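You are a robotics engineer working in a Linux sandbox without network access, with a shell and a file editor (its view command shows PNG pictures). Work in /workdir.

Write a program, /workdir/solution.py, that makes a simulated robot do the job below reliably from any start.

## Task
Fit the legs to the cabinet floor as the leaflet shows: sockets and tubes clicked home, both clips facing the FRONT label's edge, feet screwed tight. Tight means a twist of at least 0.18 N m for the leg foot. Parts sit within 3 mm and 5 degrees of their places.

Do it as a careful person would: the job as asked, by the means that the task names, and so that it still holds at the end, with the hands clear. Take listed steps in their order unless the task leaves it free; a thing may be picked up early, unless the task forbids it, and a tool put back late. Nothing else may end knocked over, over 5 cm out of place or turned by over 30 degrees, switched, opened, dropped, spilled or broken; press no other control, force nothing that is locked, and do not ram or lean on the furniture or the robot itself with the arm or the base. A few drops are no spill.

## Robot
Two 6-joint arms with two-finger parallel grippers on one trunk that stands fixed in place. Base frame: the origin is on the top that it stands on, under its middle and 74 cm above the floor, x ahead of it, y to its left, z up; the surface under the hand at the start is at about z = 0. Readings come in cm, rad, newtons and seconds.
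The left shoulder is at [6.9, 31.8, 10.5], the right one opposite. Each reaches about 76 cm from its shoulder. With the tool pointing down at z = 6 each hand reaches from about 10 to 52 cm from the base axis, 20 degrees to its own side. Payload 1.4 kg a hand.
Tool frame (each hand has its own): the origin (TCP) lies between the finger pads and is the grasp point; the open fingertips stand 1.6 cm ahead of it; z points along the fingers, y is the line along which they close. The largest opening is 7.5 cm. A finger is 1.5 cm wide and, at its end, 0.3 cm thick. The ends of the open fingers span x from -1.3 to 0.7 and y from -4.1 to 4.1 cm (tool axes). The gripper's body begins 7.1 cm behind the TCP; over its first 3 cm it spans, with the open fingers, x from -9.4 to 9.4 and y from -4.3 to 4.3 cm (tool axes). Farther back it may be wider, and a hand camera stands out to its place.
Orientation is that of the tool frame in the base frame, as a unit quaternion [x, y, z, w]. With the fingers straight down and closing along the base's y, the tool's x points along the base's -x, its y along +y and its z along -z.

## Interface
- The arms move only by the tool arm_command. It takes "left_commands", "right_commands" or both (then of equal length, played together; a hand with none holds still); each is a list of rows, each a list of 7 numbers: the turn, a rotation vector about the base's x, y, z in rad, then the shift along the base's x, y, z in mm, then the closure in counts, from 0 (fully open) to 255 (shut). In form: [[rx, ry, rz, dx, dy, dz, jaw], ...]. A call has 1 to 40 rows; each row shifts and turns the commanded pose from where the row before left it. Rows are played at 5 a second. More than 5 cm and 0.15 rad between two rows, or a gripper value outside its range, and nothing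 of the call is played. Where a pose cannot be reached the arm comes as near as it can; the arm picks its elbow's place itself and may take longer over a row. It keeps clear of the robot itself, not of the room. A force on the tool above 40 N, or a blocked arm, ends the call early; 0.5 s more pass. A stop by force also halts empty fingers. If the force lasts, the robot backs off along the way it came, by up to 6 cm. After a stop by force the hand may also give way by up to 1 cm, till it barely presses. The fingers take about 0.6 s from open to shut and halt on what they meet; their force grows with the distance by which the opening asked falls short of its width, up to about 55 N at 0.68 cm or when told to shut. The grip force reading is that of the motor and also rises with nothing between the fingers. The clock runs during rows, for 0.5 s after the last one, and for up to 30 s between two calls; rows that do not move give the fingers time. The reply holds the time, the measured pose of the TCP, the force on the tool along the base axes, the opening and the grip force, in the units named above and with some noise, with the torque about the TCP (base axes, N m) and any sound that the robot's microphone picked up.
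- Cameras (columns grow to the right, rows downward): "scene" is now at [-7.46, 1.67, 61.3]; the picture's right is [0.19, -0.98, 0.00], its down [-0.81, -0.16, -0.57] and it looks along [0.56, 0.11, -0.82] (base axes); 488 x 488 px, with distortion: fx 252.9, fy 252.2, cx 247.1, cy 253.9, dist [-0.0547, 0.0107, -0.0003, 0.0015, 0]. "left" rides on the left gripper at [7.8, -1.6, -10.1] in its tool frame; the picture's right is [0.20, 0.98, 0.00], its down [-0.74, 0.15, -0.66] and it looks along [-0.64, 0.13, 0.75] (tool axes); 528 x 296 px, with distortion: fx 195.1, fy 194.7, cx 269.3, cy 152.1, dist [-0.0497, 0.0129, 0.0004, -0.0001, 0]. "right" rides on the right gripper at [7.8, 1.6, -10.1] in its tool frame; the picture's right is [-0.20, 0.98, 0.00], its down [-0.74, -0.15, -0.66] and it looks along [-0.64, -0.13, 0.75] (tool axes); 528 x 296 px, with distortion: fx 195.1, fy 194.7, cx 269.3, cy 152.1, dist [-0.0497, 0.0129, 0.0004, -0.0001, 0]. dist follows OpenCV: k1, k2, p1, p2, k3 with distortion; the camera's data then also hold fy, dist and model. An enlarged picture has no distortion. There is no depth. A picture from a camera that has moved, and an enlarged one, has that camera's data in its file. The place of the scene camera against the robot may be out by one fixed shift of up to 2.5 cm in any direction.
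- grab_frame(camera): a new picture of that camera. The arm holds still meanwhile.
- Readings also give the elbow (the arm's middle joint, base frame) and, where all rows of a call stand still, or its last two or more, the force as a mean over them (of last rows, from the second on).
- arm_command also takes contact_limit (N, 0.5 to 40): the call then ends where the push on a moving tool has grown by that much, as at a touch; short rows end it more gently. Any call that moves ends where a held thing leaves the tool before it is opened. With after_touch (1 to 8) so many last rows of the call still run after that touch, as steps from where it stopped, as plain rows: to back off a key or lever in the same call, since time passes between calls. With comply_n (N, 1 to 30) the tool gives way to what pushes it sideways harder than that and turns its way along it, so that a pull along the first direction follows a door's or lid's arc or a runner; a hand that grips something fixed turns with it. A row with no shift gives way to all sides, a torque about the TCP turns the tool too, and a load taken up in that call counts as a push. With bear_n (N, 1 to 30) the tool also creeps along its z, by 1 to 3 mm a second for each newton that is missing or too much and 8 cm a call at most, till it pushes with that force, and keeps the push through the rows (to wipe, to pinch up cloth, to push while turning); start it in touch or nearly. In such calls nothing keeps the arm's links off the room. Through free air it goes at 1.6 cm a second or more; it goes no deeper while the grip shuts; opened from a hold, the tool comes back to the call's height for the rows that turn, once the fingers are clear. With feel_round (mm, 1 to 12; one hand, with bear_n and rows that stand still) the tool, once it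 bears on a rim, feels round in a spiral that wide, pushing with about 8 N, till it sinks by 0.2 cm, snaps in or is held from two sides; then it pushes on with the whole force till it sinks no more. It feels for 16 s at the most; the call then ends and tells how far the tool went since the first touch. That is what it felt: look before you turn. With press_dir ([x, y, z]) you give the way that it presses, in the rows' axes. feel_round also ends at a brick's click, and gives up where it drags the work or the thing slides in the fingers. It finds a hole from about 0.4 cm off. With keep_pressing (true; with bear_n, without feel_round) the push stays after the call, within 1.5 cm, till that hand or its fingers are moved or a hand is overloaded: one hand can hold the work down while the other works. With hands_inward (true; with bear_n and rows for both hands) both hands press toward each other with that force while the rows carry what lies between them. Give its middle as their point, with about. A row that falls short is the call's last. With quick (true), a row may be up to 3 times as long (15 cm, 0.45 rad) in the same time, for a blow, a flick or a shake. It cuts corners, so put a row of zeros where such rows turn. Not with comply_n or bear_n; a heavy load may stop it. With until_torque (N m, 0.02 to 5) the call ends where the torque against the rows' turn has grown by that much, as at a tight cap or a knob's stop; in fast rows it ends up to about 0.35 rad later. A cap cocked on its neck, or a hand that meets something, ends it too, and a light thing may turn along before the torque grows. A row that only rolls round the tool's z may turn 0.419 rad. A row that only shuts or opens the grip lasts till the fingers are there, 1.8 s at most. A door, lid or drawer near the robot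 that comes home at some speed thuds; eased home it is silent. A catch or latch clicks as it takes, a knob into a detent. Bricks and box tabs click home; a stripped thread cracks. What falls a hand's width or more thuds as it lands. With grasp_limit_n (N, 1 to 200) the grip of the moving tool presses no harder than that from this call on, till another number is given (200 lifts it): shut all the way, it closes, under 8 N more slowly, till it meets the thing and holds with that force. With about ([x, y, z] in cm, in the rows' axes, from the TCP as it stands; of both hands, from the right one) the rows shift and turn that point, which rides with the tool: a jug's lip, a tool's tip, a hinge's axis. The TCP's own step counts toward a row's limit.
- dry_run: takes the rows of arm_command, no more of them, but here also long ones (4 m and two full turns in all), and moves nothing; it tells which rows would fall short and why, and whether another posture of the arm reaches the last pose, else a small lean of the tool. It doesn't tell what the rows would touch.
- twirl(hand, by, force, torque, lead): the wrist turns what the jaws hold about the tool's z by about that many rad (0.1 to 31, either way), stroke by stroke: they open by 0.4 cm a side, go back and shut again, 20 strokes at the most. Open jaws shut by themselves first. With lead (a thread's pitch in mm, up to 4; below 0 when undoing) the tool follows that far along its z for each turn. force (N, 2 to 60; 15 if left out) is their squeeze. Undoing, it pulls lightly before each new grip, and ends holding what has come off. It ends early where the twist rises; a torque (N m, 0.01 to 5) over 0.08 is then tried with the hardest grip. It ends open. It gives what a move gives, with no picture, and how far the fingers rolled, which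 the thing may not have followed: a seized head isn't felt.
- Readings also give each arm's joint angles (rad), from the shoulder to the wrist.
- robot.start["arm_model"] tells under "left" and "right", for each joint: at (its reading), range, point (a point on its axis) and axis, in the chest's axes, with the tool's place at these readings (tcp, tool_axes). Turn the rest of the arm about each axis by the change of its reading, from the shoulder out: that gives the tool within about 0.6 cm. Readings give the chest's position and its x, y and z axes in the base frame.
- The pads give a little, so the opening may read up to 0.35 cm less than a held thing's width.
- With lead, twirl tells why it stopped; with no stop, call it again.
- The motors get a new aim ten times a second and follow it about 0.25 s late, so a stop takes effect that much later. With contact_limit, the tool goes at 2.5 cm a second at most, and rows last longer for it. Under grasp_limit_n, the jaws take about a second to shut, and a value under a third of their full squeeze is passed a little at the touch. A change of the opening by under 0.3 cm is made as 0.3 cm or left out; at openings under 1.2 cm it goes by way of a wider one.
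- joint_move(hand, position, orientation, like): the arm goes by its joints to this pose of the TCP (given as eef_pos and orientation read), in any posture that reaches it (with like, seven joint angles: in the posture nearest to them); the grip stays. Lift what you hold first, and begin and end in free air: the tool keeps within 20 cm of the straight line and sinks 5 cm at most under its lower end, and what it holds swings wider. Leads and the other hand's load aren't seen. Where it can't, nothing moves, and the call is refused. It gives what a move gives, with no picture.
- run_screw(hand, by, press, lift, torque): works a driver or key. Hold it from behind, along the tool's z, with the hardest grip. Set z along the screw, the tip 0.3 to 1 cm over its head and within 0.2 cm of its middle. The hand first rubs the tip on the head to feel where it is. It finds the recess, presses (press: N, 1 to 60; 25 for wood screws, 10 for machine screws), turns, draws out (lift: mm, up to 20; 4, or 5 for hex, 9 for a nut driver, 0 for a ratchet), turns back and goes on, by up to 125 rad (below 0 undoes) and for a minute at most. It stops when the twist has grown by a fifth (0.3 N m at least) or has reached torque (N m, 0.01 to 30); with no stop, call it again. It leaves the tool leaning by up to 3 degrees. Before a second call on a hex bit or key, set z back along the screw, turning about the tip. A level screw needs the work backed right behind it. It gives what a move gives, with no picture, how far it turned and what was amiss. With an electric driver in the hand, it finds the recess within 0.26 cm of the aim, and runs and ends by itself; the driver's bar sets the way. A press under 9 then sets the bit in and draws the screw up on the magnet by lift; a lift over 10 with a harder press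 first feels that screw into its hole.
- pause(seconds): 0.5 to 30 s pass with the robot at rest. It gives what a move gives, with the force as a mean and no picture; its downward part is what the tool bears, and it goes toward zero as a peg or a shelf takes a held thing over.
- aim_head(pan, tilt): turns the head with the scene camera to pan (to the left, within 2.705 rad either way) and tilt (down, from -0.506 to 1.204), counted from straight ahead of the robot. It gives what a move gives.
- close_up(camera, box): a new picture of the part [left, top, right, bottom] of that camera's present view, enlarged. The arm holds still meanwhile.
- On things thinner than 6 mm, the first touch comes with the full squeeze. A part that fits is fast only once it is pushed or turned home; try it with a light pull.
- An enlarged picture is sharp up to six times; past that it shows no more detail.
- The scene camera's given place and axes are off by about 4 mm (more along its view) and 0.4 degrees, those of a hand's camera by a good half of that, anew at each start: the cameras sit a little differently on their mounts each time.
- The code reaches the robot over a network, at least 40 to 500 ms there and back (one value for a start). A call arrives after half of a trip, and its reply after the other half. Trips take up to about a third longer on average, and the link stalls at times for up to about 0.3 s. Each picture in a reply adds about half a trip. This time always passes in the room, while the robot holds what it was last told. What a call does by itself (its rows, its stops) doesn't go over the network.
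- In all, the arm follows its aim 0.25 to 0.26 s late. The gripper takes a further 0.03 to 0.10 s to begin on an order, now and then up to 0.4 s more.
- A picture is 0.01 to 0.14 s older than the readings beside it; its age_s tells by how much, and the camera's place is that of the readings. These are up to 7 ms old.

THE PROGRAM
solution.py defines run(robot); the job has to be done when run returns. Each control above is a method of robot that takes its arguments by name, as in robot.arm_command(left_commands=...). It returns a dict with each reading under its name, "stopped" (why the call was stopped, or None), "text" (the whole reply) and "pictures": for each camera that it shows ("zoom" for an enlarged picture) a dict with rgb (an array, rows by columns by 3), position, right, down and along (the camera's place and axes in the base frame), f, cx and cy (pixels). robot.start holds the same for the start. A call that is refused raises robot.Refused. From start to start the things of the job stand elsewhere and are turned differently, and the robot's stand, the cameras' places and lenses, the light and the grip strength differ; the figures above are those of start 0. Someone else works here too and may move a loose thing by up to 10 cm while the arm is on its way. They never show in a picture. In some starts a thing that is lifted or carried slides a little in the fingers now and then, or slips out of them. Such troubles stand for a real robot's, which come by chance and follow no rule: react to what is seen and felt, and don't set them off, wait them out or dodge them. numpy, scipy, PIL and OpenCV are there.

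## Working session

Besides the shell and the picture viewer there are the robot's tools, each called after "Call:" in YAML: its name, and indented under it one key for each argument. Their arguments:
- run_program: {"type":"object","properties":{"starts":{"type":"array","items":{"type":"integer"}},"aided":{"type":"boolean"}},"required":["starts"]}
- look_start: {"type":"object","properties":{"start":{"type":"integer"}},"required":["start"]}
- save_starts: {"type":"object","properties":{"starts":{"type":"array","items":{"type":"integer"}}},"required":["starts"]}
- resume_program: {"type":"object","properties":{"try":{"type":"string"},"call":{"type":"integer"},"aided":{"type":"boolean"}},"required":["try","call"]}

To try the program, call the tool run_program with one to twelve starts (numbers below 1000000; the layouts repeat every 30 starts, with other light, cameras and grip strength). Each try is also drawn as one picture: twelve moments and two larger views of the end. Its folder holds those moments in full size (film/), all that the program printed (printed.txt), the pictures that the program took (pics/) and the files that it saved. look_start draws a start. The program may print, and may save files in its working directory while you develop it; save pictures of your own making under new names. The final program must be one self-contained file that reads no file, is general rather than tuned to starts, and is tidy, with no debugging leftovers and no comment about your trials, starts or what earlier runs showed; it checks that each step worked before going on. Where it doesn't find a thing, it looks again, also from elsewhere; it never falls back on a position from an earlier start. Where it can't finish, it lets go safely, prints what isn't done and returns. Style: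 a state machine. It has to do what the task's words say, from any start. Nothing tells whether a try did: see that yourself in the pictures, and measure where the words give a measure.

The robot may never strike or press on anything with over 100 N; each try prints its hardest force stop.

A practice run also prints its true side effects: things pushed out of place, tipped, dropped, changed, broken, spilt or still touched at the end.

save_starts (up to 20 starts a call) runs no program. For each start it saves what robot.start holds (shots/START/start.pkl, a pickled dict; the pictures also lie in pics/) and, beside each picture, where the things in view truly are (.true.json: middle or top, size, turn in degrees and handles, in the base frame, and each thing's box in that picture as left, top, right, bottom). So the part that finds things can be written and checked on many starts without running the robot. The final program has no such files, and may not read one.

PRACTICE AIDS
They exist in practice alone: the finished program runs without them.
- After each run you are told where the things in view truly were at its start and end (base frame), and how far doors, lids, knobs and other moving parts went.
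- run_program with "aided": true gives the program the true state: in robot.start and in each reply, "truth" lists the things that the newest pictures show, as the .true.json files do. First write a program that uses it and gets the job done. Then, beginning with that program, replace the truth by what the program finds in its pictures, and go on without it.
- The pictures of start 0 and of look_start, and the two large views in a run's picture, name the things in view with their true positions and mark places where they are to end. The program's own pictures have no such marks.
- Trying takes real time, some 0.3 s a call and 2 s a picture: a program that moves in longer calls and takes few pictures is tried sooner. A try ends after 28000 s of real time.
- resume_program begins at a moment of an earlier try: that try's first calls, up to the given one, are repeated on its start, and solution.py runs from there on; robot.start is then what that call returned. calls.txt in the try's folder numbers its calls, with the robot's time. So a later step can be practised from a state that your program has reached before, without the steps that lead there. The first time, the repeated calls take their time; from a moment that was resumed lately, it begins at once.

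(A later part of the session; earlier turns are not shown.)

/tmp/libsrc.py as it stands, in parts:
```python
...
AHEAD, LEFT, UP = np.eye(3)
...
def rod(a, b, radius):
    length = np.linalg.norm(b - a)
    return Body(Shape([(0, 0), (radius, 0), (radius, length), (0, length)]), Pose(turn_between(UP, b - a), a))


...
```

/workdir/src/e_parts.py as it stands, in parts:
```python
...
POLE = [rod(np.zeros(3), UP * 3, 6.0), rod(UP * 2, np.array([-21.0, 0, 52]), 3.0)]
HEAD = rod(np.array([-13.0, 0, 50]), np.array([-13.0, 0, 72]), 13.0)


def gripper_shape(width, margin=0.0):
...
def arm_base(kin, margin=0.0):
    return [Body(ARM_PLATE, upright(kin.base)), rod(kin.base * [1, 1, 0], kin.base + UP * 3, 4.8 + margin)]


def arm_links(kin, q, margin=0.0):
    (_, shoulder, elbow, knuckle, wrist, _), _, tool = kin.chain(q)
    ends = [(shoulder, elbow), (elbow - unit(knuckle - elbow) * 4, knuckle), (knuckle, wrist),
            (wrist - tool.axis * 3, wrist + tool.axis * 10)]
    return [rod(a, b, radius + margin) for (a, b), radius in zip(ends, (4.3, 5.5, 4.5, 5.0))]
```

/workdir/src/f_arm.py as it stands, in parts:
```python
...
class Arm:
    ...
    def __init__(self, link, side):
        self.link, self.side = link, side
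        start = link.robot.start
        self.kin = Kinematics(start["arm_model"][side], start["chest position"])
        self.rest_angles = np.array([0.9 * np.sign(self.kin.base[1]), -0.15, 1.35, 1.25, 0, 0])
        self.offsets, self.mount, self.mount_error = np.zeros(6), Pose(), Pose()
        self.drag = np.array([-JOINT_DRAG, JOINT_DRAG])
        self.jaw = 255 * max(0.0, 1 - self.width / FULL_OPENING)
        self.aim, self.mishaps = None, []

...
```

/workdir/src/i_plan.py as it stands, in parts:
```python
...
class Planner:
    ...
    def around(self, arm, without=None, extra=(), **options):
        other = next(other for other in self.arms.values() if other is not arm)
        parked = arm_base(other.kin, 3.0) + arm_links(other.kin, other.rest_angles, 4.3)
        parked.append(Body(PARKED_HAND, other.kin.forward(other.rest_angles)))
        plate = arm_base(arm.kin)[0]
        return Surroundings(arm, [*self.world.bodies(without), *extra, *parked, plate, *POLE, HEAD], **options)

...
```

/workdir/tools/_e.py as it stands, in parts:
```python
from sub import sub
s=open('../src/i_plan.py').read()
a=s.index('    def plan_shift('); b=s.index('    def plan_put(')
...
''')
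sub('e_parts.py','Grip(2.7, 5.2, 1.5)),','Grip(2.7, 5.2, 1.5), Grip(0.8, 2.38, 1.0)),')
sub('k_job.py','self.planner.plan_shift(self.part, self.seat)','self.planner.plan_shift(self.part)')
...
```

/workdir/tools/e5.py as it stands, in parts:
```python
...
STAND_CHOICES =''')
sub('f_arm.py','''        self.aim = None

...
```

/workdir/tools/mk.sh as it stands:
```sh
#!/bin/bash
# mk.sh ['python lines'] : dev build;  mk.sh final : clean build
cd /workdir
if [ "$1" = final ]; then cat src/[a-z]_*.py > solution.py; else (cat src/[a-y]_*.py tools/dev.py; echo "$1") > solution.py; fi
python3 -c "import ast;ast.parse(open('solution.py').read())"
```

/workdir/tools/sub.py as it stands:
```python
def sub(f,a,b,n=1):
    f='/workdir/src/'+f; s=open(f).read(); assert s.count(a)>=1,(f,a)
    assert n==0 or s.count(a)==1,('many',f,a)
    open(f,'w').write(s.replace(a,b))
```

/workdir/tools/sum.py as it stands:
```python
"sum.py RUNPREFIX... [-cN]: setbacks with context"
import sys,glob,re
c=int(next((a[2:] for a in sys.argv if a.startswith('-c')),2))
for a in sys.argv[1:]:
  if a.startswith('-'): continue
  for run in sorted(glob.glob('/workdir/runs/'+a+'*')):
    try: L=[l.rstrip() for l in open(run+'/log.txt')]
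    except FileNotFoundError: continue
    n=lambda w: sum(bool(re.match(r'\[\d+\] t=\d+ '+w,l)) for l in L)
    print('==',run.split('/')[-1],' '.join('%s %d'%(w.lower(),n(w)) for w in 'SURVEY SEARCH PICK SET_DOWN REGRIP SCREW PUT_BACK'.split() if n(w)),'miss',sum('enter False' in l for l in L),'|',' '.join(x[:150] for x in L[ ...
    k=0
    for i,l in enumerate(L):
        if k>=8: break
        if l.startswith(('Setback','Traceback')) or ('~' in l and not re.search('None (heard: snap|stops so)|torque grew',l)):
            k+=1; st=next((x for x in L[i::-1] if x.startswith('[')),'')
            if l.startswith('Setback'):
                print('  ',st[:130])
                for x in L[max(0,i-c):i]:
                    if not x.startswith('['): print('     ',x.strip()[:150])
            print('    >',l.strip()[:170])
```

```bash
cd /workdir/tools && python3 - <<'E'
from sub import sub
sub('f_arm.py','np.array([0.9 * np.sign(self.kin.base[1]), -0.15, 1.35, 1.25, 0, 0])','np.array([1.05 * np.sign(self.kin.base[1]), 0.1, 1.1, 1.25, 0, 0])')
sub('i_plan.py','arm_base(other.kin, 3.0) + arm_links(other.kin, other.rest_angles, 4.3)','arm_base(other.kin, 1.5) + arm_links(other.kin, other.rest_angles, 3.0)')
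sub('i_plan.py','plate, *POLE, HEAD]','plate, *POLE, HEAD, TRUNK_AXIS]')
sub('e_parts.py','''HEAD = rod(np.array([-13.0, 0, 50]), np.array([-13.0, 0, 72]), 13.0)
''','''HEAD = rod(np.array([-13.0, 0, 50]), np.array([-13.0, 0, 72]), 13.0)
TRUNK_AXIS = rod(np.zeros(3), UP * 38, 1.0)
''')
E
(timeout 560 python3 tplan.py 0 1 2 3 4 5 6 7 8 9 > /tmp/tp_a2.txt 2>&1 & timeout 560 python3 tplan.py 10 11 12 13 14 15 16 17 18 19 > /tmp/tp_b2.txt 2>&1; wait); diff <(cat /tmp/tp_a.txt /tmp/tp_b.txt | grep '^  ') <(cat /tmp/tp_a2.txt /tmp/tp_b2.txt | grep '^  ') | cut -c1-200; grep -h rows /tmp/tp_?2.txt | awk '{s+=$NF} END {print s}'; grep -h rows /tmp/tp_?.txt | awk '{s+=$NF} END {print s}'
```

```text
4c4
<      L44/44>44 sL0:4.1 | L20/20>20 sL0:4.3 | R36/36>36 sL12:2.5 | R20/20>20 sL0:4.2
---
>      L44/44>44 sL0:4.1 | L10/10>10 sL0:4.3 | R36/36>36 sL12:2.5 | R20/20>20 sL0:4.2
29c29
<      L10/10>10 | L10/10>10 | R10/10>10 | R10/10>10
---
>      L10/10>10 | L0/0>0 | R28/28>28 | R10/10>10
44c44
<      R36/36>36 sL12:2.3 | R20/20>20 sL0:4.2 | R10/10>10 sR0:4.2 |  !!no pick [ 13.5  -20.     1.96]
---
>      L105/44>42@22,-4 R36/27>36 sL12:2.3 | R28/28>28 sL0:4.2 | R20/20>20 sR0:4.2 | R10/10>10 sR0:4.3
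52c52
<      L28/28>28 sL0:4.1 | L10/10>10 sL0:4.3 | R36/36>36 sL12:2.5 | R20/20>20 sL0:4.2
---
>      L20/20>20 sL0:4.1 | L10/10>10 sL0:4.3 | R36/36>36 sL12:2.5 | R20/20>20 sL0:4.2
56,57c56,57
<      L20/20>20 sL0:4.1 | L44/44>44 sL0:4.3 | R36/36>36 sL12:2.5 | R20/20>20 sL0:4.2
<      L10/10>10 | L0/0>0 | R36/36>36 reR10 | R28/28>28
---
>      L20/20>20 sL0:4.1 | L36/36>36 sL0:4.3 | R36/36>36 sL12:2.5 | R20/20>20 sL0:4.2
>      L10/10>10 | L0/0>0 | R28/28>28 | L36/36>36 reR0
9526
9375
```

```bash
cd /workdir && tools/mk.sh ""
```

```text
(no output)
```

Call:
run_program:
  starts: [30,32,43,40,10,44,45,46,47,48,38,39]
  aided: true

```text
start 30: the program ran to its end; ended at 1140 s after 664 calls; force stops 0; side effects: none; picture: runs/039_start30/film.png
truly, at the start (base frame, cm): cabinet floor middle [32.0, 21.0, 1.1], turned -90.0 degrees; toe kick clip middle [51.9, 47.6, 0.9], turned -55.0 degrees; toe kick clip middle [54.1, 59.2, 0.9], turned 138.0 degrees; leg socket middle [19.4, 50.9, 1.9], turned 71.0 degrees; leg tube middle [14.5, 5.3, 2.1], turned 108.0 degrees; leg foot middle [26.4, -33.5, 2.3], turned 7.0 degrees; leg socket middle [27.1, 64.6, 1.9], turned -88.0 degrees; leg tube middle [32.5, -7.3, 4.4], turned -105.0 degrees; leg foot middle [11.2, -13.7, 2.3], turned 25.0 degrees; leg socket middle [32.8, 47.3, 1.9], turned -88.0 degrees; leg tube middle [39.4, -4.9, 4.4], turned -99.0 degrees; leg foot middle [53.2, -10.2, 2.3], turned 92.0 degrees; leg socket middle [30.7, 55.7, 1.9], turned -69.0 degrees; leg tube middle [45.8, -4.8, 4.4], turned -89.0 degrees; leg foot middle [54.5, -21.9, 2.3], turned 148.0 degrees; foot holder middle [34.5, -18.5, 1.1], turned -90.0 degrees
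truly, at the end (base frame, cm): cabinet floor middle [32.0, 21.0, 1.1], turned -90.0 degrees; toe kick clip middle [23.8, 6.5, 7.7], turned -90.0 degrees; toe kick clip middle [23.7, 35.5, 7.7], turned -90.0 degrees; leg socket middle [24.5, 35.5, 3.0], turned 72.0 degrees; leg tube middle [40.0, 6.5, 6.8], turned 149.0 degrees; leg foot middle [24.5, 6.5, 10.9], turned 65.0 degrees; leg socket middle [40.0, 35.5, 3.0], turned -133.0 degrees; leg tube middle [40.0, 35.5, 6.8], turned -15.0 degrees; leg foot middle [24.5, 35.5, 10.9], turned 115.0 degrees; leg socket middle [24.5, 6.5, 3.0], turned -118.0 degrees; leg tube middle [24.5, 35.5, 6.8], turned 4.0 degrees; leg foot middle [40.0, 35.5, 10.9], turned 122.0 degrees; leg socket middle [40.0, 6.5, 3.0], turned -144.0 degrees; leg tube middle [24.5, 6.5, 6.8], turned -104.0 degrees; leg foot middle [40.0, 6.5, 10.9], turned 177.0 degrees; polishing cloth middle [12.6, -70.1, 0.0], its own corners [[-4.0, -55.4, 0.1], [-2.1, -85.6, 0.1], [28.2, -84.3, 0.1], [26.3, -54.1, 0.1]], 100% lying open
t=1134 setbacks 1 fast 14

start 32: the program ran to its end; ended at 1180 s after 678 calls; force stops 0; side effects: none; picture: runs/039_start32/film.png
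truly, at the start (base frame, cm): cabinet floor middle [32.0, -19.0, 1.1], turned -90.0 degrees; toe kick clip middle [46.9, 7.9, 0.9], turned -84.0 degrees; toe kick clip middle [33.7, 11.4, 0.9], turned -148.0 degrees; leg socket middle [13.3, 9.1, 1.9], turned -4.0 degrees; leg tube middle [23.8, -46.2, 4.4], turned -84.0 degrees; leg foot middle [23.1, -70.6, 2.3], turned 13.0 degrees; leg socket middle [15.0, 19.6, 1.9], turned -115.0 degrees; leg tube middle [31.8, -45.9, 4.4], turned -95.0 degrees; leg foot middle [52.1, -70.6, 2.3], turned -129.0 degrees; leg socket middle [24.4, 9.1, 1.9], turned -17.0 degrees; leg tube middle [40.0, -44.0, 2.1], turned 26.0 degrees; leg foot middle [61.4, -51.7, 2.3], turned 11.0 degrees; leg socket middle [29.1, 22.0, 1.9], turned -76.0 degrees; leg tube middle [49.8, -45.6, 4.4], turned -83.0 degrees; leg foot middle [20.7, -59.0, 2.3], turned 74.0 degrees; foot holder middle [34.5, -58.5, 1.1], turned -90.0 degrees
truly, at the end (base frame, cm): cabinet floor middle [31.9, -19.0, 1.1], turned -90.0 degrees; toe kick clip middle [23.7, -4.5, 7.7], turned -91.0 degrees; toe kick clip middle [23.6, -33.5, 7.7], turned -90.0 degrees; leg socket middle [24.4, -33.5, 3.0], turned -126.0 degrees; leg tube middle [39.9, -33.5, 6.8], turned -39.0 degrees; leg foot middle [24.4, -33.5, 10.9], turned 73.0 degrees; leg socket middle [24.5, -4.5, 3.0], turned -102.0 degrees; leg tube middle [24.5, -4.5, 6.8], turned -6.0 degrees; leg foot middle [39.9, -33.5, 10.9], turned -85.0 degrees; leg socket middle [39.9, -33.5, 3.0], turned -92.0 degrees; leg tube middle [40.0, -4.5, 6.8], turned -36.0 degrees; leg foot middle [40.0, -4.5, 10.9], turned 69.0 degrees; leg socket middle [40.0, -4.5, 3.0], turned -93.0 degrees; leg tube middle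 [24.4, -33.5, 6.8], turned -144.0 degrees; leg foot middle [24.5, -4.5, 10.9], turned -168.0 degrees; foot holder middle [34.5, -58.5, 1.1], turned -90.0 degrees
t=1174 setbacks 2 fast 14

start 43: the program ran to its end; ended at 1075 s after 655 calls; force stops 0; side effects: none; picture: runs/039_start43/film.png
truly, at the start (base frame, cm): cabinet floor middle [32.0, 21.0, 1.1], turned -90.0 degrees; toe kick clip middle [42.7, 48.8, 0.9], turned -70.0 degrees; toe kick clip middle [43.4, 58.6, 0.9], turned -162.0 degrees; leg socket middle [18.0, 49.3, 1.9], turned -121.0 degrees; leg tube middle [14.9, -4.3, 4.4], turned -122.0 degrees; leg foot middle [17.0, -26.4, 2.3], turned -104.0 degrees; leg socket middle [12.4, 58.9, 1.9], turned -87.0 degrees; leg tube middle [26.8, -5.7, 4.4], turned -82.0 degrees; leg foot middle [56.8, -21.2, 2.3], turned -152.0 degrees; leg socket middle [29.5, 49.4, 1.9], turned -99.0 degrees; leg tube middle [33.2, -4.7, 4.4], turned -90.0 degrees; leg foot middle [30.5, -27.5, 2.3], turned -19.0 degrees; leg socket middle [28.4, 59.3, 1.9], turned -97.0 degrees; leg tube middle [52.4, -4.1, 2.1], turned -174.0 degrees; leg foot middle [25.4, -13.7, 2.3], turned -48.0 degrees; foot holder middle [34.5, -18.5, 1.1], turned -90.0 degrees
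truly, at the end (base frame, cm): cabinet floor middle [31.9, 21.0, 1.1], turned -90.0 degrees; toe kick clip middle [23.7, 6.5, 7.7], turned -90.0 degrees; toe kick clip middle [23.6, 35.4, 7.7], turned -90.0 degrees; leg socket middle [40.0, 6.5, 3.0], turned 150.0 degrees; leg tube middle [40.0, 6.5, 6.8], turned -76.0 degrees; leg foot middle [24.4, 35.5, 10.9], turned -14.0 degrees; leg socket middle [24.5, 6.5, 3.0], turned 92.0 degrees; leg tube middle [24.5, 6.5, 6.8], turned -82.0 degrees; leg foot middle [40.0, 6.5, 10.9], turned -122.0 degrees; leg socket middle [24.4, 35.5, 3.0], turned -82.0 degrees; leg tube middle [39.9, 35.5, 6.8], turned -30.0 degrees; leg foot middle [24.5, 6.5, 10.9], turned 71.0 degrees; leg socket middle [39.9, 35.5, 3.0], turned -97.0 degrees; leg tube middle [24.4, 35.5, 6.8], turned -119.0 degrees; leg foot middle [39.9, 35.5, 10.9], turned 12.0 degrees; polishing cloth middle [12.6, -70.1, 0.0], its own corners [[-4.0, -55.4, 0.1], [-2.1, -85.6, 0.1], [28.2, -84.3, 0.1], [26.3, -54.1, 0.1]], 100% lying open
t=1070 setbacks 1 fast 14

start 40: the program ran to its end; ended at 1108 s after 669 calls; force stops 0; side effects: none; picture: runs/039_start40/film.png
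truly, at the start (base frame, cm): cabinet floor middle [32.0, -9.0, 1.1], turned -90.0 degrees; toe kick clip middle [54.1, 17.5, 0.9], turned -164.0 degrees; toe kick clip middle [45.5, 20.9, 0.9], turned -107.0 degrees; leg socket middle [20.8, 19.1, 1.9], turned -77.0 degrees; leg tube middle [25.0, -36.2, 4.4], turned -89.0 degrees; leg foot middle [13.5, -20.0, 2.0], turned 30.0 degrees; leg socket middle [24.7, 32.1, 1.9], turned -67.0 degrees; leg tube middle [31.4, -36.7, 4.4], turned -103.0 degrees; leg foot middle [13.9, -42.4, 2.3], turned -116.0 degrees; leg socket middle [32.4, 20.4, 1.9], turned 173.0 degrees; leg tube middle [38.6, -34.2, 2.1], turned 164.0 degrees; leg foot middle [15.6, -54.4, 2.3], turned 24.0 degrees; leg socket middle [37.0, 29.1, 1.9], turned -99.0 degrees; leg tube middle [51.3, -36.9, 2.1], turned -77.0 degrees; leg foot middle [54.4, -49.1, 2.3], turned 11.0 degrees; foot holder middle [34.5, -48.5, 1.1], turned -90.0 degrees
truly, at the end (base frame, cm): cabinet floor middle [31.9, -9.0, 1.1], turned -90.0 degrees; toe kick clip middle [23.8, 5.5, 7.7], turned -90.0 degrees; toe kick clip middle [23.7, -23.5, 7.7], turned -89.0 degrees; leg socket middle [39.9, -23.5, 3.0], turned -91.0 degrees; leg tube middle [39.9, -23.5, 6.8], turned -59.0 degrees; leg foot middle [40.0, 5.5, 10.9], turned 54.0 degrees; leg socket middle [24.5, 5.5, 3.0], turned -142.0 degrees; leg tube middle [24.4, -23.5, 6.8], turned -101.0 degrees; leg foot middle [24.4, -23.5, 10.9], turned 4.0 degrees; leg socket middle [24.4, -23.5, 3.0], turned 114.0 degrees; leg tube middle [40.0, 5.5, 6.8], turned 145.0 degrees; leg foot middle [39.9, -23.5, 10.9], turned 80.0 degrees; leg socket middle [40.0, 5.5, 3.0], turned -129.0 degrees; leg tube middle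 [24.5, 5.5, 6.8], turned -30.0 degrees; leg foot middle [24.5, 5.5, 10.9], turned 88.0 degrees; foot holder middle [34.5, -48.5, 1.1], turned -90.0 degrees
t=1103 setbacks 1 fast 14

start 10: the program ran to its end; ended at 1173 s after 607 calls; force stops 0; side effects: none; picture: runs/039_start10/film.png
truly, at the start (base frame, cm): cabinet floor middle [32.0, -9.0, 1.1], turned -90.0 degrees; toe kick clip middle [54.1, 17.5, 0.9], turned -164.0 degrees; toe kick clip middle [45.5, 20.9, 0.9], turned -107.0 degrees; leg socket middle [20.8, 19.1, 1.9], turned -77.0 degrees; leg tube middle [25.0, -36.2, 4.4], turned -89.0 degrees; leg foot middle [13.5, -20.0, 2.0], turned 30.0 degrees; leg socket middle [24.7, 32.1, 1.9], turned -67.0 degrees; leg tube middle [31.4, -36.7, 4.4], turned -103.0 degrees; leg foot middle [13.9, -42.4, 2.3], turned -116.0 degrees; leg socket middle [32.4, 20.4, 1.9], turned 173.0 degrees; leg tube middle [38.6, -34.2, 2.1], turned 164.0 degrees; leg foot middle [15.6, -54.4, 2.3], turned 24.0 degrees; leg socket middle [37.0, 29.1, 1.9], turned -99.0 degrees; leg tube middle [51.3, -36.9, 2.1], turned -77.0 degrees; leg foot middle [54.4, -49.1, 2.3], turned 11.0 degrees; foot holder middle [34.5, -48.5, 1.1], turned -90.0 degrees
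truly, at the end (base frame, cm): cabinet floor middle [31.9, -9.0, 1.1], turned -90.0 degrees; toe kick clip middle [23.7, 5.5, 7.7], turned -90.0 degrees; toe kick clip middle [23.8, -23.5, 7.7], turned -90.0 degrees; leg socket middle [40.0, -23.5, 3.0], turned -91.0 degrees; leg tube middle [40.0, -23.5, 6.8], turned -58.0 degrees; leg foot middle [39.9, 5.5, 10.9], turned 53.0 degrees; leg socket middle [24.4, 5.5, 3.0], turned -126.0 degrees; leg tube middle [24.5, -23.5, 6.8], turned -101.0 degrees; leg foot middle [24.5, -23.5, 10.9], turned 4.0 degrees; leg socket middle [24.5, -23.5, 3.0], turned 115.0 degrees; leg tube middle [39.9, 5.5, 6.8], turned -145.0 degrees; leg foot middle [40.0, -23.5, 10.9], turned 18.0 degrees; leg socket middle [39.9, 5.5, 3.0], turned -128.0 degrees; leg tube middle [24.4, 5.5, 6.8], turned -30.0 degrees; leg foot middle [24.4, 5.5, 10.9], turned 88.0 degrees; foot holder middle [34.5, -48.5, 1.1], turned -90.0 degrees
t=1166 setbacks 0 fast 14

start 44: the program ran to its end; ended at 1038 s after 606 calls; force stops 0; side effects: none; picture: runs/039_start44/film.png
truly, at the start (base frame, cm): cabinet floor middle [32.0, -9.0, 1.1], turned -90.0 degrees; toe kick clip middle [47.4, 19.8, 0.9], turned -49.0 degrees; toe kick clip middle [46.2, 32.0, 0.9], turned -171.0 degrees; leg socket middle [16.5, 20.1, 1.9], turned -82.0 degrees; leg tube middle [20.6, -35.8, 4.4], turned -64.0 degrees; leg foot middle [16.5, -53.1, 2.3], turned 73.0 degrees; leg socket middle [25.0, 30.7, 1.9], turned -172.0 degrees; leg tube middle [31.4, -37.7, 2.1], turned -16.0 degrees; leg foot middle [54.5, -48.1, 2.3], turned -31.0 degrees; leg socket middle [33.1, 19.4, 1.9], turned -83.0 degrees; leg tube middle [39.7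, -36.1, 4.4], turned -83.0 degrees; leg foot middle [44.7, -43.8, 2.3], turned 154.0 degrees; leg socket middle [35.5, 31.6, 1.9], turned 120.0 degrees; leg tube middle [46.6, -34.9, 4.4], turned -101.0 degrees; leg foot middle [48.1, -62.0, 2.3], turned -176.0 degrees; foot holder middle [34.5, -48.5, 1.1], turned -90.0 degrees
truly, at the end (base frame, cm): cabinet floor middle [31.9, -9.0, 1.1], turned -90.0 degrees; toe kick clip middle [23.8, -23.5, 7.7], turned -89.0 degrees; toe kick clip middle [23.7, 5.6, 7.7], turned -90.0 degrees; leg socket middle [40.0, -23.5, 3.0], turned 173.0 degrees; leg tube middle [24.5, -23.5, 6.8], turned -34.0 degrees; leg foot middle [40.0, -23.5, 10.9], turned 146.0 degrees; leg socket middle [24.4, 5.5, 3.0], turned -172.0 degrees; leg tube middle [39.9, 5.5, 6.8], turned -51.0 degrees; leg foot middle [24.4, 5.5, 10.9], turned -46.0 degrees; leg socket middle [24.5, -23.5, 3.0], turned -128.0 degrees; leg tube middle [40.0, -23.5, 6.8], turned -68.0 degrees; leg foot middle [24.5, -23.5, 10.9], turned -176.0 degrees; leg socket middle [39.9, 5.5, 3.0], turned 74.0 degrees; leg tube middle [24.4, 5.5, 6.8], turned -41.0 degrees; leg foot middle [39.9, 5.5, 10.9], turned -101.0 degrees; foot holder middle [34.5, -48.5, 1.1], turned -90.0 degrees
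t=1033 setbacks 0 fast 14

start 45: the program ran to its end; ended at 1151 s after 619 calls; force stops 0; side effects: none; picture: runs/039_start45/film.png
truly, at the start (base frame, cm): cabinet floor middle [32.0, -19.0, 1.1], turned -90.0 degrees; toe kick clip middle [41.9, 10.6, 0.9], turned -68.0 degrees; toe kick clip middle [47.1, 24.6, 0.9], turned -163.0 degrees; leg socket middle [21.7, 11.1, 1.9], turned -113.0 degrees; leg tube middle [24.0, -46.9, 2.1], turned -33.0 degrees; leg foot middle [52.6, -57.4, 2.3], turned 96.0 degrees; leg socket middle [24.3, 21.8, 1.9], turned -89.0 degrees; leg tube middle [33.0, -45.6, 4.4], turned -95.0 degrees; leg foot middle [27.4, -71.5, 2.3], turned -151.0 degrees; leg socket middle [31.9, 10.9, 1.9], turned -105.0 degrees; leg tube middle [39.4, -45.6, 4.4], turned -89.0 degrees; leg foot middle [10.1, -44.4, 2.3], turned 19.0 degrees; leg socket middle [34.3, 20.2, 1.9], turned -76.0 degrees; leg tube middle [47.8, -49.8, 4.4], turned -101.0 degrees; foot holder middle [34.5, -58.5, 1.1], turned -90.0 degrees; leg leaflet middle [60.2, -23.8, 13.3], turned -90.0 degrees
truly, at the end (base frame, cm): cabinet floor middle [31.9, -19.0, 1.1], turned -90.0 degrees; toe kick clip middle [23.7, -33.6, 7.7], turned -89.0 degrees; toe kick clip middle [23.7, -4.5, 7.7], turned -90.0 degrees; leg socket middle [39.9, -33.5, 3.0], turned 167.0 degrees; leg tube middle [24.4, -4.5, 6.8], turned -78.0 degrees; leg foot middle [39.9, -4.5, 10.9], turned 169.0 degrees; leg socket middle [24.4, -4.5, 3.0], turned -121.0 degrees; leg tube middle [24.4, -33.5, 6.8], turned -37.0 degrees; leg foot middle [24.4, -4.5, 10.9], turned -35.0 degrees; leg socket middle [24.4, -33.5, 3.0], turned -106.0 degrees; leg tube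 middle [39.9, -33.5, 6.8], turned -75.0 degrees; leg foot middle [39.9, -33.5, 10.9], turned 18.0 degrees; leg socket middle [39.9, -4.5, 3.0], turned -93.0 degrees; leg tube middle [39.9, -4.5, 6.8], turned -89.0 degrees; leg foot middle [24.4, -33.5, 10.9], turned 4.0 degrees; foot holder middle [34.5, -58.5, 1.1], turned -90.0 degrees
t=1144 setbacks 1 fast 14

start 46: the program ran to its end; ended at 848 s after 733 calls; force stops 0; side effects: none; picture: runs/039_start46/film.png
truly, at the start (base frame, cm): cabinet floor middle [27.0, -19.0, 1.1], turned -90.0 degrees; toe kick clip middle [35.5, 9.9, 0.9], turned -68.0 degrees; toe kick clip middle [49.1, 12.2, 0.9], turned 179.0 degrees; leg socket middle [13.7, 11.6, 1.9], turned -77.0 degrees; leg tube middle [15.8, -45.5, 4.4], turned -110.0 degrees; leg foot middle [51.7, -49.2, 2.3], turned -85.0 degrees; leg socket middle [18.5, 22.4, 1.9], turned -90.0 degrees; leg tube middle [22.9, -46.1, 4.4], turned -94.0 degrees; leg foot middle [17.5, -66.3, 2.3], turned 80.0 degrees; leg socket middle [24.0, 8.2, 1.9], turned -70.0 degrees; leg tube middle [32.9, -46.8, 2.1], turned 140.0 degrees; leg foot middle [50.5, -58.5, 2.3], turned 15.0 degrees; leg socket middle [29.7, 18.8, 1.9], turned -108.0 degrees; leg tube middle [41.7, -49.2, 4.4], turned -104.0 degrees; foot holder middle [29.5, -58.5, 1.1], turned -90.0 degrees; leg leaflet middle [54.0, -18.3, 13.3], turned -91.0 degrees
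truly, at the end (base frame, cm): cabinet floor middle [27.0, -19.0, 1.1], turned -90.0 degrees; toe kick clip middle [35.5, 9.9, 0.9], turned -68.0 degrees; toe kick clip middle [49.1, 12.2, 0.9], turned 179.0 degrees; leg tube middle [15.8, -45.5, 4.4], turned -110.0 degrees; leg foot middle [51.7, -49.2, 2.3], turned -85.0 degrees; leg tube middle [22.9, -46.1, 4.4], turned -94.0 degrees; leg foot middle [17.5, -66.3, 2.3], turned 80.0 degrees; leg tube middle [32.9, -46.8, 2.1], turned 140.0 degrees; leg foot middle [50.5, -58.5, 2.3], turned 15.0 degrees; leg tube middle [41.7, -49.2, 4.4], turned -104.0 degrees; leg foot middle [40.8, -71.5, 2.3], turned 51.0 degrees
t=848 setbacks 25 fast 0

start 47: the program ran to its end; ended at 1110 s after 711 calls; force stops 0; side effects: none; picture: runs/039_start47/film.png
truly, at the start (base frame, cm): cabinet floor middle [32.0, -19.0, 1.1], turned -90.0 degrees; toe kick clip middle [51.1, 9.0, 0.9], turned -36.0 degrees; toe kick clip middle [44.3, 21.0, 0.9], turned -120.0 degrees; leg socket middle [23.9, 9.7, 1.9], turned -85.0 degrees; leg tube middle [21.2, -48.8, 4.4], turned -92.0 degrees; leg foot middle [55.8, -52.4, 2.3], turned 1.0 degrees; leg socket middle [21.9, 18.3, 1.9], turned -68.0 degrees; leg tube middle [30.3, -45.7, 2.1], turned 80.0 degrees; leg foot middle [15.2, -59.7, 2.3], turned 35.0 degrees; leg socket middle [32.8, 6.8, 1.9], turned -61.0 degrees; leg tube middle [38.8, -45.8, 4.4], turned -62.0 degrees; leg foot middle [22.0, -71.2, 2.3], turned -18.0 degrees; leg socket middle [34.4, 20.4, 1.9], turned 158.0 degrees; leg tube middle [53.9, -44.6, 4.4], turned -90.0 degrees; leg foot middle [39.8, -72.5, 2.3], turned -111.0 degrees; foot holder middle [34.5, -58.5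, 1.1], turned -90.0 degrees
truly, at the end (base frame, cm): cabinet floor middle [32.0, -19.0, 1.1], turned -90.0 degrees; toe kick clip middle [23.7, -4.5, 7.7], turned -90.0 degrees; toe kick clip middle [23.7, -33.5, 7.7], turned -90.0 degrees; leg socket middle [40.0, -33.4, 3.0], turned -162.0 degrees; leg tube middle [40.0, -33.4, 6.8], turned -47.0 degrees; leg foot middle [40.0, -4.4, 10.9], turned 59.0 degrees; leg socket middle [24.5, -4.5, 3.0], turned -55.0 degrees; leg tube middle [24.5, -4.5, 6.8], turned -127.0 degrees; leg foot middle [24.5, -4.5, 10.9], turned 169.0 degrees; leg socket middle [24.5, -33.5, 3.0], turned 178.0 degrees; leg tube middle [24.5, -33.5, 6.8], turned -3.0 degrees; leg foot middle [40.0, -33.4, 10.9], turned 55.0 degrees; leg socket middle [40.0, -4.4, 3.0], turned 171.0 degrees; leg tube middle [40.0, -4.4, 6.8], turned -16.0 degrees; leg foot middle [24.5, -33.5, 10.9], turned -97.0 degrees; foot holder middle [34.5, -58.5, 1.1], turned -90.0 degrees
t=1105 setbacks 2 fast 14

start 48: the program ran to its end; ended at 1045 s after 634 calls; force stops 0; side effects: none; picture: runs/039_start48/film.png
truly, at the start (base frame, cm): cabinet floor middle [32.0, -19.0, 1.1], turned -90.0 degrees; toe kick clip middle [49.8, 8.7, 0.9], turned -28.0 degrees; toe kick clip middle [45.2, 23.9, 0.9], turned -130.0 degrees; leg socket middle [21.8, 11.0, 1.9], turned -79.0 degrees; leg foot middle [57.1, -65.7, 2.3], turned -29.0 degrees; leg socket middle [22.1, 19.1, 1.9], turned -93.0 degrees; leg tube middle [33.1, -44.8, 2.1], turned 23.0 degrees; leg foot middle [22.4, -59.0, 2.3], turned -64.0 degrees; leg socket middle [34.8, 7.5, 1.9], turned -94.0 degrees; leg tube middle [39.0, -45.8, 4.4], turned -90.0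 degrees; leg foot middle [28.1, -72.5, 2.3], turned -78.0 degrees; leg socket middle [35.2, 22.8, 1.9], turned -87.0 degrees; leg tube middle [48.4, -46.3, 4.4], turned -84.0 degrees; leg foot middle [55.1, -54.3, 2.3], turned 0.0 degrees; foot holder middle [30.9, -57.8, 1.1], turned -95.0 degrees
truly, at the end (base frame, cm): cabinet floor middle [31.9, -19.0, 1.1], turned -90.0 degrees; toe kick clip middle [23.7, -33.5, 7.7], turned -90.0 degrees; toe kick clip middle [23.7, -4.5, 7.7], turned -91.0 degrees; leg socket middle [24.4, -33.5, 3.0], turned 146.0 degrees; leg tube middle [24.4, -4.5, 6.8], turned 3.0 degrees; leg foot middle [39.9, -4.5, 10.9], turned 47.0 degrees; leg socket middle [24.4, -4.5, 3.0], turned -91.0 degrees; leg tube middle [39.9, -4.5, 6.8], turned 149.0 degrees; leg foot middle [24.4, -4.5, 10.9], turned 117.0 degrees; leg socket middle [39.9, -33.5, 3.0], turned -154.0 degrees; leg tube middle [24.4, -33.5, 6.8], turned -119.0 degrees; leg foot middle [24.4, -33.5, 10.9], turned -47.0 degrees; leg socket middle [39.9, -4.5, 3.0], turned -162.0 degrees; leg tube middle [39.9, -33.5, 6.8], turned -69.0 degrees; leg foot middle [39.9, -33.5, 10.9], turned 16.0 degrees; foot holder middle [30.9, -57.8, 1.1], turned -95.0 degrees
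t=1039 setbacks 0 fast 14

start 38: the program ran to its end; ended at 912 s after 733 calls; force stops 0; side effects: none; picture: runs/039_start38/film.png
truly, at the start (base frame, cm): cabinet floor middle [32.0, -19.0, 1.1], turned -90.0 degrees; toe kick clip middle [52.8, 9.5, 0.9], turned -60.0 degrees; toe kick clip middle [57.7, 19.0, 0.9], turned -112.0 degrees; leg socket middle [26.4, 8.7, 1.9], turned -125.0 degrees; leg tube middle [19.0, -44.4, 4.4], turned -99.0 degrees; leg foot middle [12.1, -52.1, 2.3], turned -39.0 degrees; leg socket middle [25.8, 21.1, 1.9], turned -126.0 degrees; leg tube middle [27.5, -45.1, 4.4], turned -105.0 degrees; leg foot middle [53.6, -58.1, 2.3], turned 124.0 degrees; leg socket middle [35.6, 10.6, 1.9], turned -104.0 degrees; leg tube middle [38.4, -46.6, 4.4], turned -90.0 degrees; leg foot middle [39.0, -54.0, 3.3], turned -90.0 degrees; leg socket middle [34.8, 20.8, 1.9], turned -98.0 degrees; leg tube middle [49.8, -47.4, 4.4], turned -120.0 degrees; leg foot middle [47.9, -68.8, 2.3], turned -81.0 degrees; foot holder middle [34.5, -58.5, 1.1], turned -90.0 degrees
truly, at the end (base frame, cm): cabinet floor middle [32.0, -19.0, 1.1], turned -90.0 degrees; toe kick clip middle [52.8, 9.5, 0.9], turned -60.0 degrees; toe kick clip middle [57.7, 19.0, 0.9], turned -112.0 degrees; leg socket middle [26.4, 8.7, 1.9], turned -125.0 degrees; leg tube middle [19.0, -44.4, 4.4], turned -99.0 degrees; leg foot middle [12.1, -52.1, 2.3], turned -39.0 degrees; leg tube middle [27.5, -45.1, 4.4], turned -105.0 degrees; leg foot middle [53.6, -58.1, 2.3], turned 124.0 degrees; leg socket middle [35.6, 10.6, 1.9], turned -104.0 degrees; leg tube middle [38.4, -46.6, 4.4], turned -90.0 degrees; leg foot middle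 [39.0, -54.0, 3.3], turned -90.0 degrees; leg tube middle [49.8, -47.4, 4.4], turned -120.0 degrees; leg foot middle [47.9, -68.8, 2.3], turned -81.0 degrees
t=911 setbacks 25 fast 0

start 39: the program ran to its end; ended at 964 s after 733 calls; force stops 0; side effects: none; picture: runs/039_start39/film.png
truly, at the start (base frame, cm): cabinet floor middle [32.0, -14.0, 1.1], turned -90.0 degrees; toe kick clip middle [45.4, 14.1, 0.9], turned -55.0 degrees; toe kick clip middle [55.6, 19.0, 0.9], turned -125.0 degrees; leg socket middle [22.3, 13.8, 1.9], turned -121.0 degrees; leg tube middle [26.2, -41.9, 4.4], turned -90.0 degrees; leg socket middle [24.2, 29.7, 1.9], turned -121.0 degrees; leg tube middle [32.3, -41.4, 4.4], turned -94.0 degrees; leg foot middle [26.6, -57.7, 3.3], turned -98.0 degrees; leg socket middle [34.7, 14.8, 1.9], turned -12.0 degrees; leg tube middle [39.0, -40.8, 4.4], turned -90.0 degrees; leg foot middle [45.8, -62.1, 2.3], turned 55.0 degrees; leg socket middle [33.9, 28.3, 1.9], turned 70.0 degrees; leg tube middle [49.4, -40.4, 4.4], turned -81.0 degrees; leg foot middle [45.2, -51.7, 2.3], turned 66.0 degrees; foot holder middle [31.6, -53.9, 1.1], turned -98.0 degrees; leg leaflet middle [58.8, -12.8, 13.3], turned -92.0 degrees
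truly, at the end (base frame, cm): cabinet floor middle [32.0, -14.0, 1.1], turned -90.0 degrees; toe kick clip middle [45.4, 14.1, 0.9], turned -55.0 degrees; toe kick clip middle [55.6, 19.0, 0.9], turned -125.0 degrees; leg tube middle [26.2, -41.9, 4.4], turned -90.0 degrees; leg foot middle [13.7, -38.9, 2.3], turned -165.0 degrees; leg tube middle [32.3, -41.4, 4.4], turned -94.0 degrees; leg foot middle [26.6, -57.7, 3.3], turned -98.0 degrees; leg socket middle [34.7, 14.8, 1.9], turned -12.0 degrees; leg tube middle [39.0, -40.8, 4.4], turned -90.0 degrees; leg foot middle [45.8, -62.1, 2.3], turned 55.0 degrees; leg tube middle [49.4, -40.4, 4.4], turned -81.0 degrees; leg foot middle [45.2, -51.7, 2.3], turned 66.0 degrees
t=964 setbacks 25 fast 0
```

```bash
cd /workdir; python3 tools/sum.py 039 -c2 | cut -c1-200 | head -150
```

```text
== 039_start10 survey 1 pick 16 set_down 1 regrip 3 screw 4 miss 0 | Done: all four legs are fitted. END t=1166 setbacks 0 cpu 108
== 039_start30 survey 2 pick 16 set_down 1 regrip 1 screw 4 miss 1 | Done: all four legs are fitted. END t=1134 setbacks 1 cpu 147
   [61] t=78 PICK left the back left socket at [31.2 55.9  1.8] tilt 0 grasp 0 w4.3 tool 0 stand None
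      part m0.12 n462 [13.9 10.7  4.9  0.   0.1 -0. ] (1) f019
    > Setback: the socket is no longer at [31.2 55.9  1.8]
== 039_start32 survey 3 pick 16 set_down 2 regrip 1 screw 4 miss 0 | Done: all four legs are fitted. END t=1174 setbacks 2 cpu 113
   [32] t=26 CALIBRATE
      add m0.94 n217 [ 1.4  2.6 -1.1  0.   0.   0.1] (1) f006
      add m0.86 n233 [13.6  1.3 -8.2  3.6 -2.   2.8] (1) f007
    > Setback: there is no free way for the left arm
   [61] t=59 CALIBRATE
      add m0.94 n217 [ 1.5  2.3 -0.9  0.  -0.   0.1] (1) f013
      add m0.86 n231 [13.9  1.3 -7.3  3.7 -1.9  2.7] (1) f014
    > Setback: there is no free way for the left arm
== 039_start38 survey 25 miss 0 | Not done: the back left socket, the front left socket, the back right socket, the front right socket, the back left tube, the front left tube, the bac END t=911 setba
   [32] t=28 CALIBRATE
      add m0.96 n228 [ 0.3  1.5  1.   0.1 -0.   0.1] (1) f006
      add m0.74 n218 [0.7 9.5 6.  1.6 4.9 0.2] (1) f007
    > Setback: there is no free way for the left arm
   [61] t=64 CALIBRATE
      add m0.95 n218 [-0.2  1.6  0.2  0.1  0.   0. ] (1) f013
      add m0.74 n218 [0.4 7.8 5.1 1.6 5.  0.5] (1) f014
    > Setback: there is no free way for the left arm
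   [90] t=101 CALIBRATE
      add m0.96 n219 [-0.   1.8  0.5  0.1 -0.   0.1] (1) f020
      add m0.75 n219 [0.4 8.5 5.2 1.6 5.  0.4] (1) f021
    > Setback: there is no free way for the left arm
   [119] t=137 CALIBRATE
      add m0.95 n218 [-0.3  1.2  0.3  0.   0.   0. ] (1) f027
      add m0.90 n220 [10.7  7.9 10.4  2.3  3.3 -1.7] (1) f028
    > Setback: there is no free way for the left arm
   [148] t=173 CALIBRATE
      add m0.95 n219 [-0.3  1.8  0.2  0.1  0.   0.1] (1) f034
      add m0.75 n220 [-0.   8.5  5.2  1.6  5.1  0.3] (1) f035
    > Setback: there is no free way for the left arm
   [177] t=210 CALIBRATE
      add m0.95 n219 [-0.4  1.4  0.1  0.1  0.   0. ] (1) f041
      add m0.74 n221 [0.4 8.7 5.  1.6 5.  0.3] (1) f042
    > Setback: there is no free way for the left arm
   [206] t=246 CALIBRATE
      add m0.95 n218 [-0.2  1.3  0.2  0.   0.   0.1] (1) f048
      add m0.76 n217 [-0.2  8.2  5.6  1.5  5.   0.3] (1) f049
    > Setback: there is no free way for the left arm
   [235] t=282 CALIBRATE
      add m0.96 n215 [-0.3  1.6 -0.1  0.1  0.   0.1] (1) f055
      add m0.76 n218 [-0.2  8.2  5.3  1.6  5.2  0.4] (1) f056
    > Setback: there is no free way for the left arm
== 039_start39 survey 25 miss 0 | Not done: the back left socket, the front left socket, the back right socket, the front right socket, the back left tube, the front left tube, the bac END t=964 setba
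   [32] t=31 CALIBRATE
      add m0.95 n228 [ 0.8  0.7  0.3 -0.   0.   0.1] (1) f006
      add m0.59 n236 [13.8  0.7 -2.5  4.3 -0.9  2.8] (1) f007
    > Setback: there is no free way for the left arm
   [61] t=69 CALIBRATE
      add m0.95 n228 [ 1.1  1.6 -0.3  0.  -0.   0.1] (1) f013
      add m0.58 n236 [14.1 -0.  -2.1  4.5 -0.8  2.9] (1) f014
    > Setback: there is no free way for the left arm
   [90] t=107 CALIBRATE
      add m0.95 n227 [ 1.2  1.5 -0.1  0.  -0.   0.1] (1) f020
      add m0.60 n235 [15.2  0.5 -3.4  4.5 -0.7  3. ] (1) f021
    > Setback: there is no free way for the left arm
   [119] t=146 CALIBRATE
      add m0.94 n228 [ 1.2  1.2 -0.3  0.  -0.   0.1] (1) f027
      add m0.58 n237 [14.   0.5 -2.9  4.2 -0.8  2.9] (1) f028
    > Setback: there is no free way for the left arm
   [148] t=184 CALIBRATE
      add m0.94 n228 [ 1.2  1.3 -0.2  0.  -0.   0.1] (1) f034
      add m0.58 n235 [14.7  0.7 -3.   4.3 -0.8  2.9] (1) f035
    > Setback: there is no free way for the left arm
   [177] t=222 CALIBRATE
      add m0.94 n228 [ 1.3  1.  -0.3  0.  -0.   0.1] (1) f041
      add m0.57 n237 [14.6  0.2 -2.3  4.5 -0.8  3.1] (1) f042
    > Setback: there is no free way for the left arm
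   [206] t=261 CALIBRATE
      add m0.94 n228 [ 1.1  1.  -0.3  0.  -0.   0.1] (1) f048
      add m0.58 n236 [14.8  0.3 -3.   4.5 -0.8  2.9] (1) f049
    > Setback: there is no free way for the left arm
   [235] t=299 CALIBRATE
      add m0.94 n230 [ 0.9  1.3 -0.4  0.  -0.   0.1] (1) f055
      add m0.58 n236 [13.7  0.6 -2.3  4.5 -0.8  2.9] (1) f056
    > Setback: there is no free way for the left arm
== 039_start40 survey 2 pick 17 set_down 1 regrip 3 screw 4 miss 2 | Done: all four legs are fitted. END t=1103 setbacks 1 cpu 124
    > ~ resync after follow 28 107 [ 0.   -0.03  0.05 -0.03 -0.01 -0.01]
    > ~ resync after follow 5 373 [ 0.   -0.02  0.04 -0.02  0.    0.  ]
   [514] t=822 PICK right the back right foot at [ 16.  -54.1   2.3] tilt 0 grasp 20 w5.2 tool 20 stand None
      part m0.05 n325 [-16.6   4.3  -2.2  -0.   -0.   -0. ] (1) f087
    > Setback: the foot is no longer at [ 16.  -54.1   2.3]
== 039_start43 survey 2 pick 15 set_down 1 regrip 1 screw 4 miss 1 | Done: all four legs are fitted. END t=1070 setbacks 1 cpu 114
   [32] t=21 CALIBRATE
      add m0.91 n187 [ 0.2 -5.2 -1.2 -0.8  0.   0.3] (1) f015
      add m0.86 n249 [-0.6  4.4  0.3  0.8 -0.3  0.2] (1) f016
    > Setback: there is no free way for the right arm
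    > ~ 465 692.8 arm_command None left hand out of reach, approached as far as the arm can: row 3 (row 3: the arm would meet the other arm; short by 1.8 cm and 0.017 rad)
    > ~ resync after follow 6 465 [ 0.   -0.02 -0.1   0.12 -0.01 -0.  ]
== 039_start44 survey 1 pick 16 set_down 1 regrip 2 screw 4 miss 2 | Done: all four legs are fitted. END t=1033 setbacks 0 cpu 99
== 039_start45 survey 2 pick 16 set_down 1 regrip 1 screw 4 miss 0 | Done: all four legs are fitted. END t=1144 setbacks 1 cpu 141
    > ~ 178 312.9 arm_command stopped in row 5 (left hand): the held thing left the tool; the commanded pose is now the measured one stopped in row 5 (left hand): the held thin
   [170] t=290 PICK left the back left tube at [24.  12.   2.1] tilt 84 grasp 44 w3.4 tool 40 stand None
      grip F[-2.2, 0.1, -0.4] M[0.03, 0.01, 0.0] w3.2
      ~ 178 312.9 arm_command stopped in row 5 (left hand): the held thing left the tool; the commanded pose is now the measured one stopped in row 5 (left 
    > Setback: the left arm was stopped: stopped in row 5 (left hand): the held thing left the tool; the commanded pose is now the measured one
    > ~ 179 314.0 joint_move stopped (left hand): the held thing left the tool; the commanded pose is now the measured one stopped (left hand): the held thing left the tool; th
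== 039_start46 survey 25 miss 0 | Not done: the back left socket, the front left socket, the back right socket, the front right socket, the back left tube, the front left tube, the bac END t=848 setba
   [32] t=26 CALIBRATE
      add m0.91 n197 [-0.7  1.8  0.4  0.  -0.   0.1] (1) f006
      add m0.83 n207 [11.9  4.   2.5  3.   0.2 -2.3] (1) f007
    > Setback: there is no free way for the left arm
   [61] t=59 CALIBRATE
      add m0.92 n194 [ 0.3  1.7  0.3  0.  -0.1  0.1] (1) f013
      add m0.83 n209 [12.2  4.9  2.1  3.1  0.1 -2.4] (1) f014
    > Setback: there is no free way for the left arm
   [90] t=93 CALIBRATE
      add m0.92 n194 [-0.1  1.7  0.1  0.  -0.   0.1] (1) f020
      add m0.82 n210 [11.3  3.5  2.   2.8  0.3 -2.3] (1) f021
    > Setback: there is no free way for the left arm
   [119] t=126 CALIBRATE
      add m0.90 n196 [ 0.   1.9  0.1  0.  -0.   0.1] (1) f027
      add m0.84 n209 [11.4  4.3  2.   3.   0.  -2.3] (1) f028
    > Setback: there is no free way for the left arm
   [148] t=160 CALIBRATE
      add m0.91 n194 [ 0.2  1.3  0.   0.  -0.   0.1] (1) f034
      add m0.83 n209 [11.4  4.1  2.5  3.   0.2 -2.2] (1) f035
    > Setback: there is no free way for the left arm
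   [177] t=194 CALIBRATE
      add m0.91 n196 [-0.1  1.2  0.3 -0.  -0.1  0. ] (1) f041
      add m0.83 n209 [11.6  4.   2.3  3.   0.3 -2.3] (1) f042
    > Setback: there is no free way for the left arm
   [206] t=228 CALIBRATE
      add m0.92 n195 [-0.1  1.3  0.1 -0.  -0.   0.1] (1) f048
      add m0.82 n205 [11.5  3.8  2.4  3.   0.3 -2.4] (1) f049
    > Setback: there is no free way for the left arm
   [235] t=261 CALIBRATE
      add m0.91 n195 [-0.3  1.5  0.   0.  -0.   0.1] (1) f055
      add m0.82 n208 [12.1  4.   1.7  3.1  0.2 -2.3] (1) f056
    > Setback: there is no free way for the left arm
== 039_start47 survey 3 pick 18 set_down 2 regrip 1 screw 5 miss 0 | Done: all four legs are fitted. END t=1105 setbacks 2 cpu 156
   [179] t=252 PICK right the back left tube at [ 24.  -18.    4.1] tilt 84 grasp 44 w3.4 tool 40 stand None
      part m0.24 n231 [-19.4  -7.7  -1.3  -0.1  -0.1  -5.9] (1) f038
    > Setback: the tube is no longer at [ 24.  -18.    4.1]
    > ~ 595 920.8 arm_command stopped in row 27 (right hand): the held thing left the tool; the commanded pose is now the measured one stopped in row 27 (right hand): the held 
   [571] t=847 SCREW the back right foot
      ~ 595 920.8 arm_command stopped in row 27 (right hand): the held thing left the tool; the commanded pose is now the measured one stopped in row 27 (ri
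      bear (3.0,) [  7.1 -37.1  -4.   -8.    1.4  43.5] F[0.7, -1.1, -0.5] M[0.03, 0.05, 0.04] w0.59
    > Setback: the right hand closed to 0.0 cm, not to 5.2 cm
== 039_start48 survey 1 pick 15 set_down 1 regrip 1 screw 4 miss 1 | Done: all four legs are fitted. END t=1039 setbacks 0 cpu 111
    > ~ resync after follow 4 351 [ 0.   -0.01  0.04 -0.02  0.    0.  ]
```

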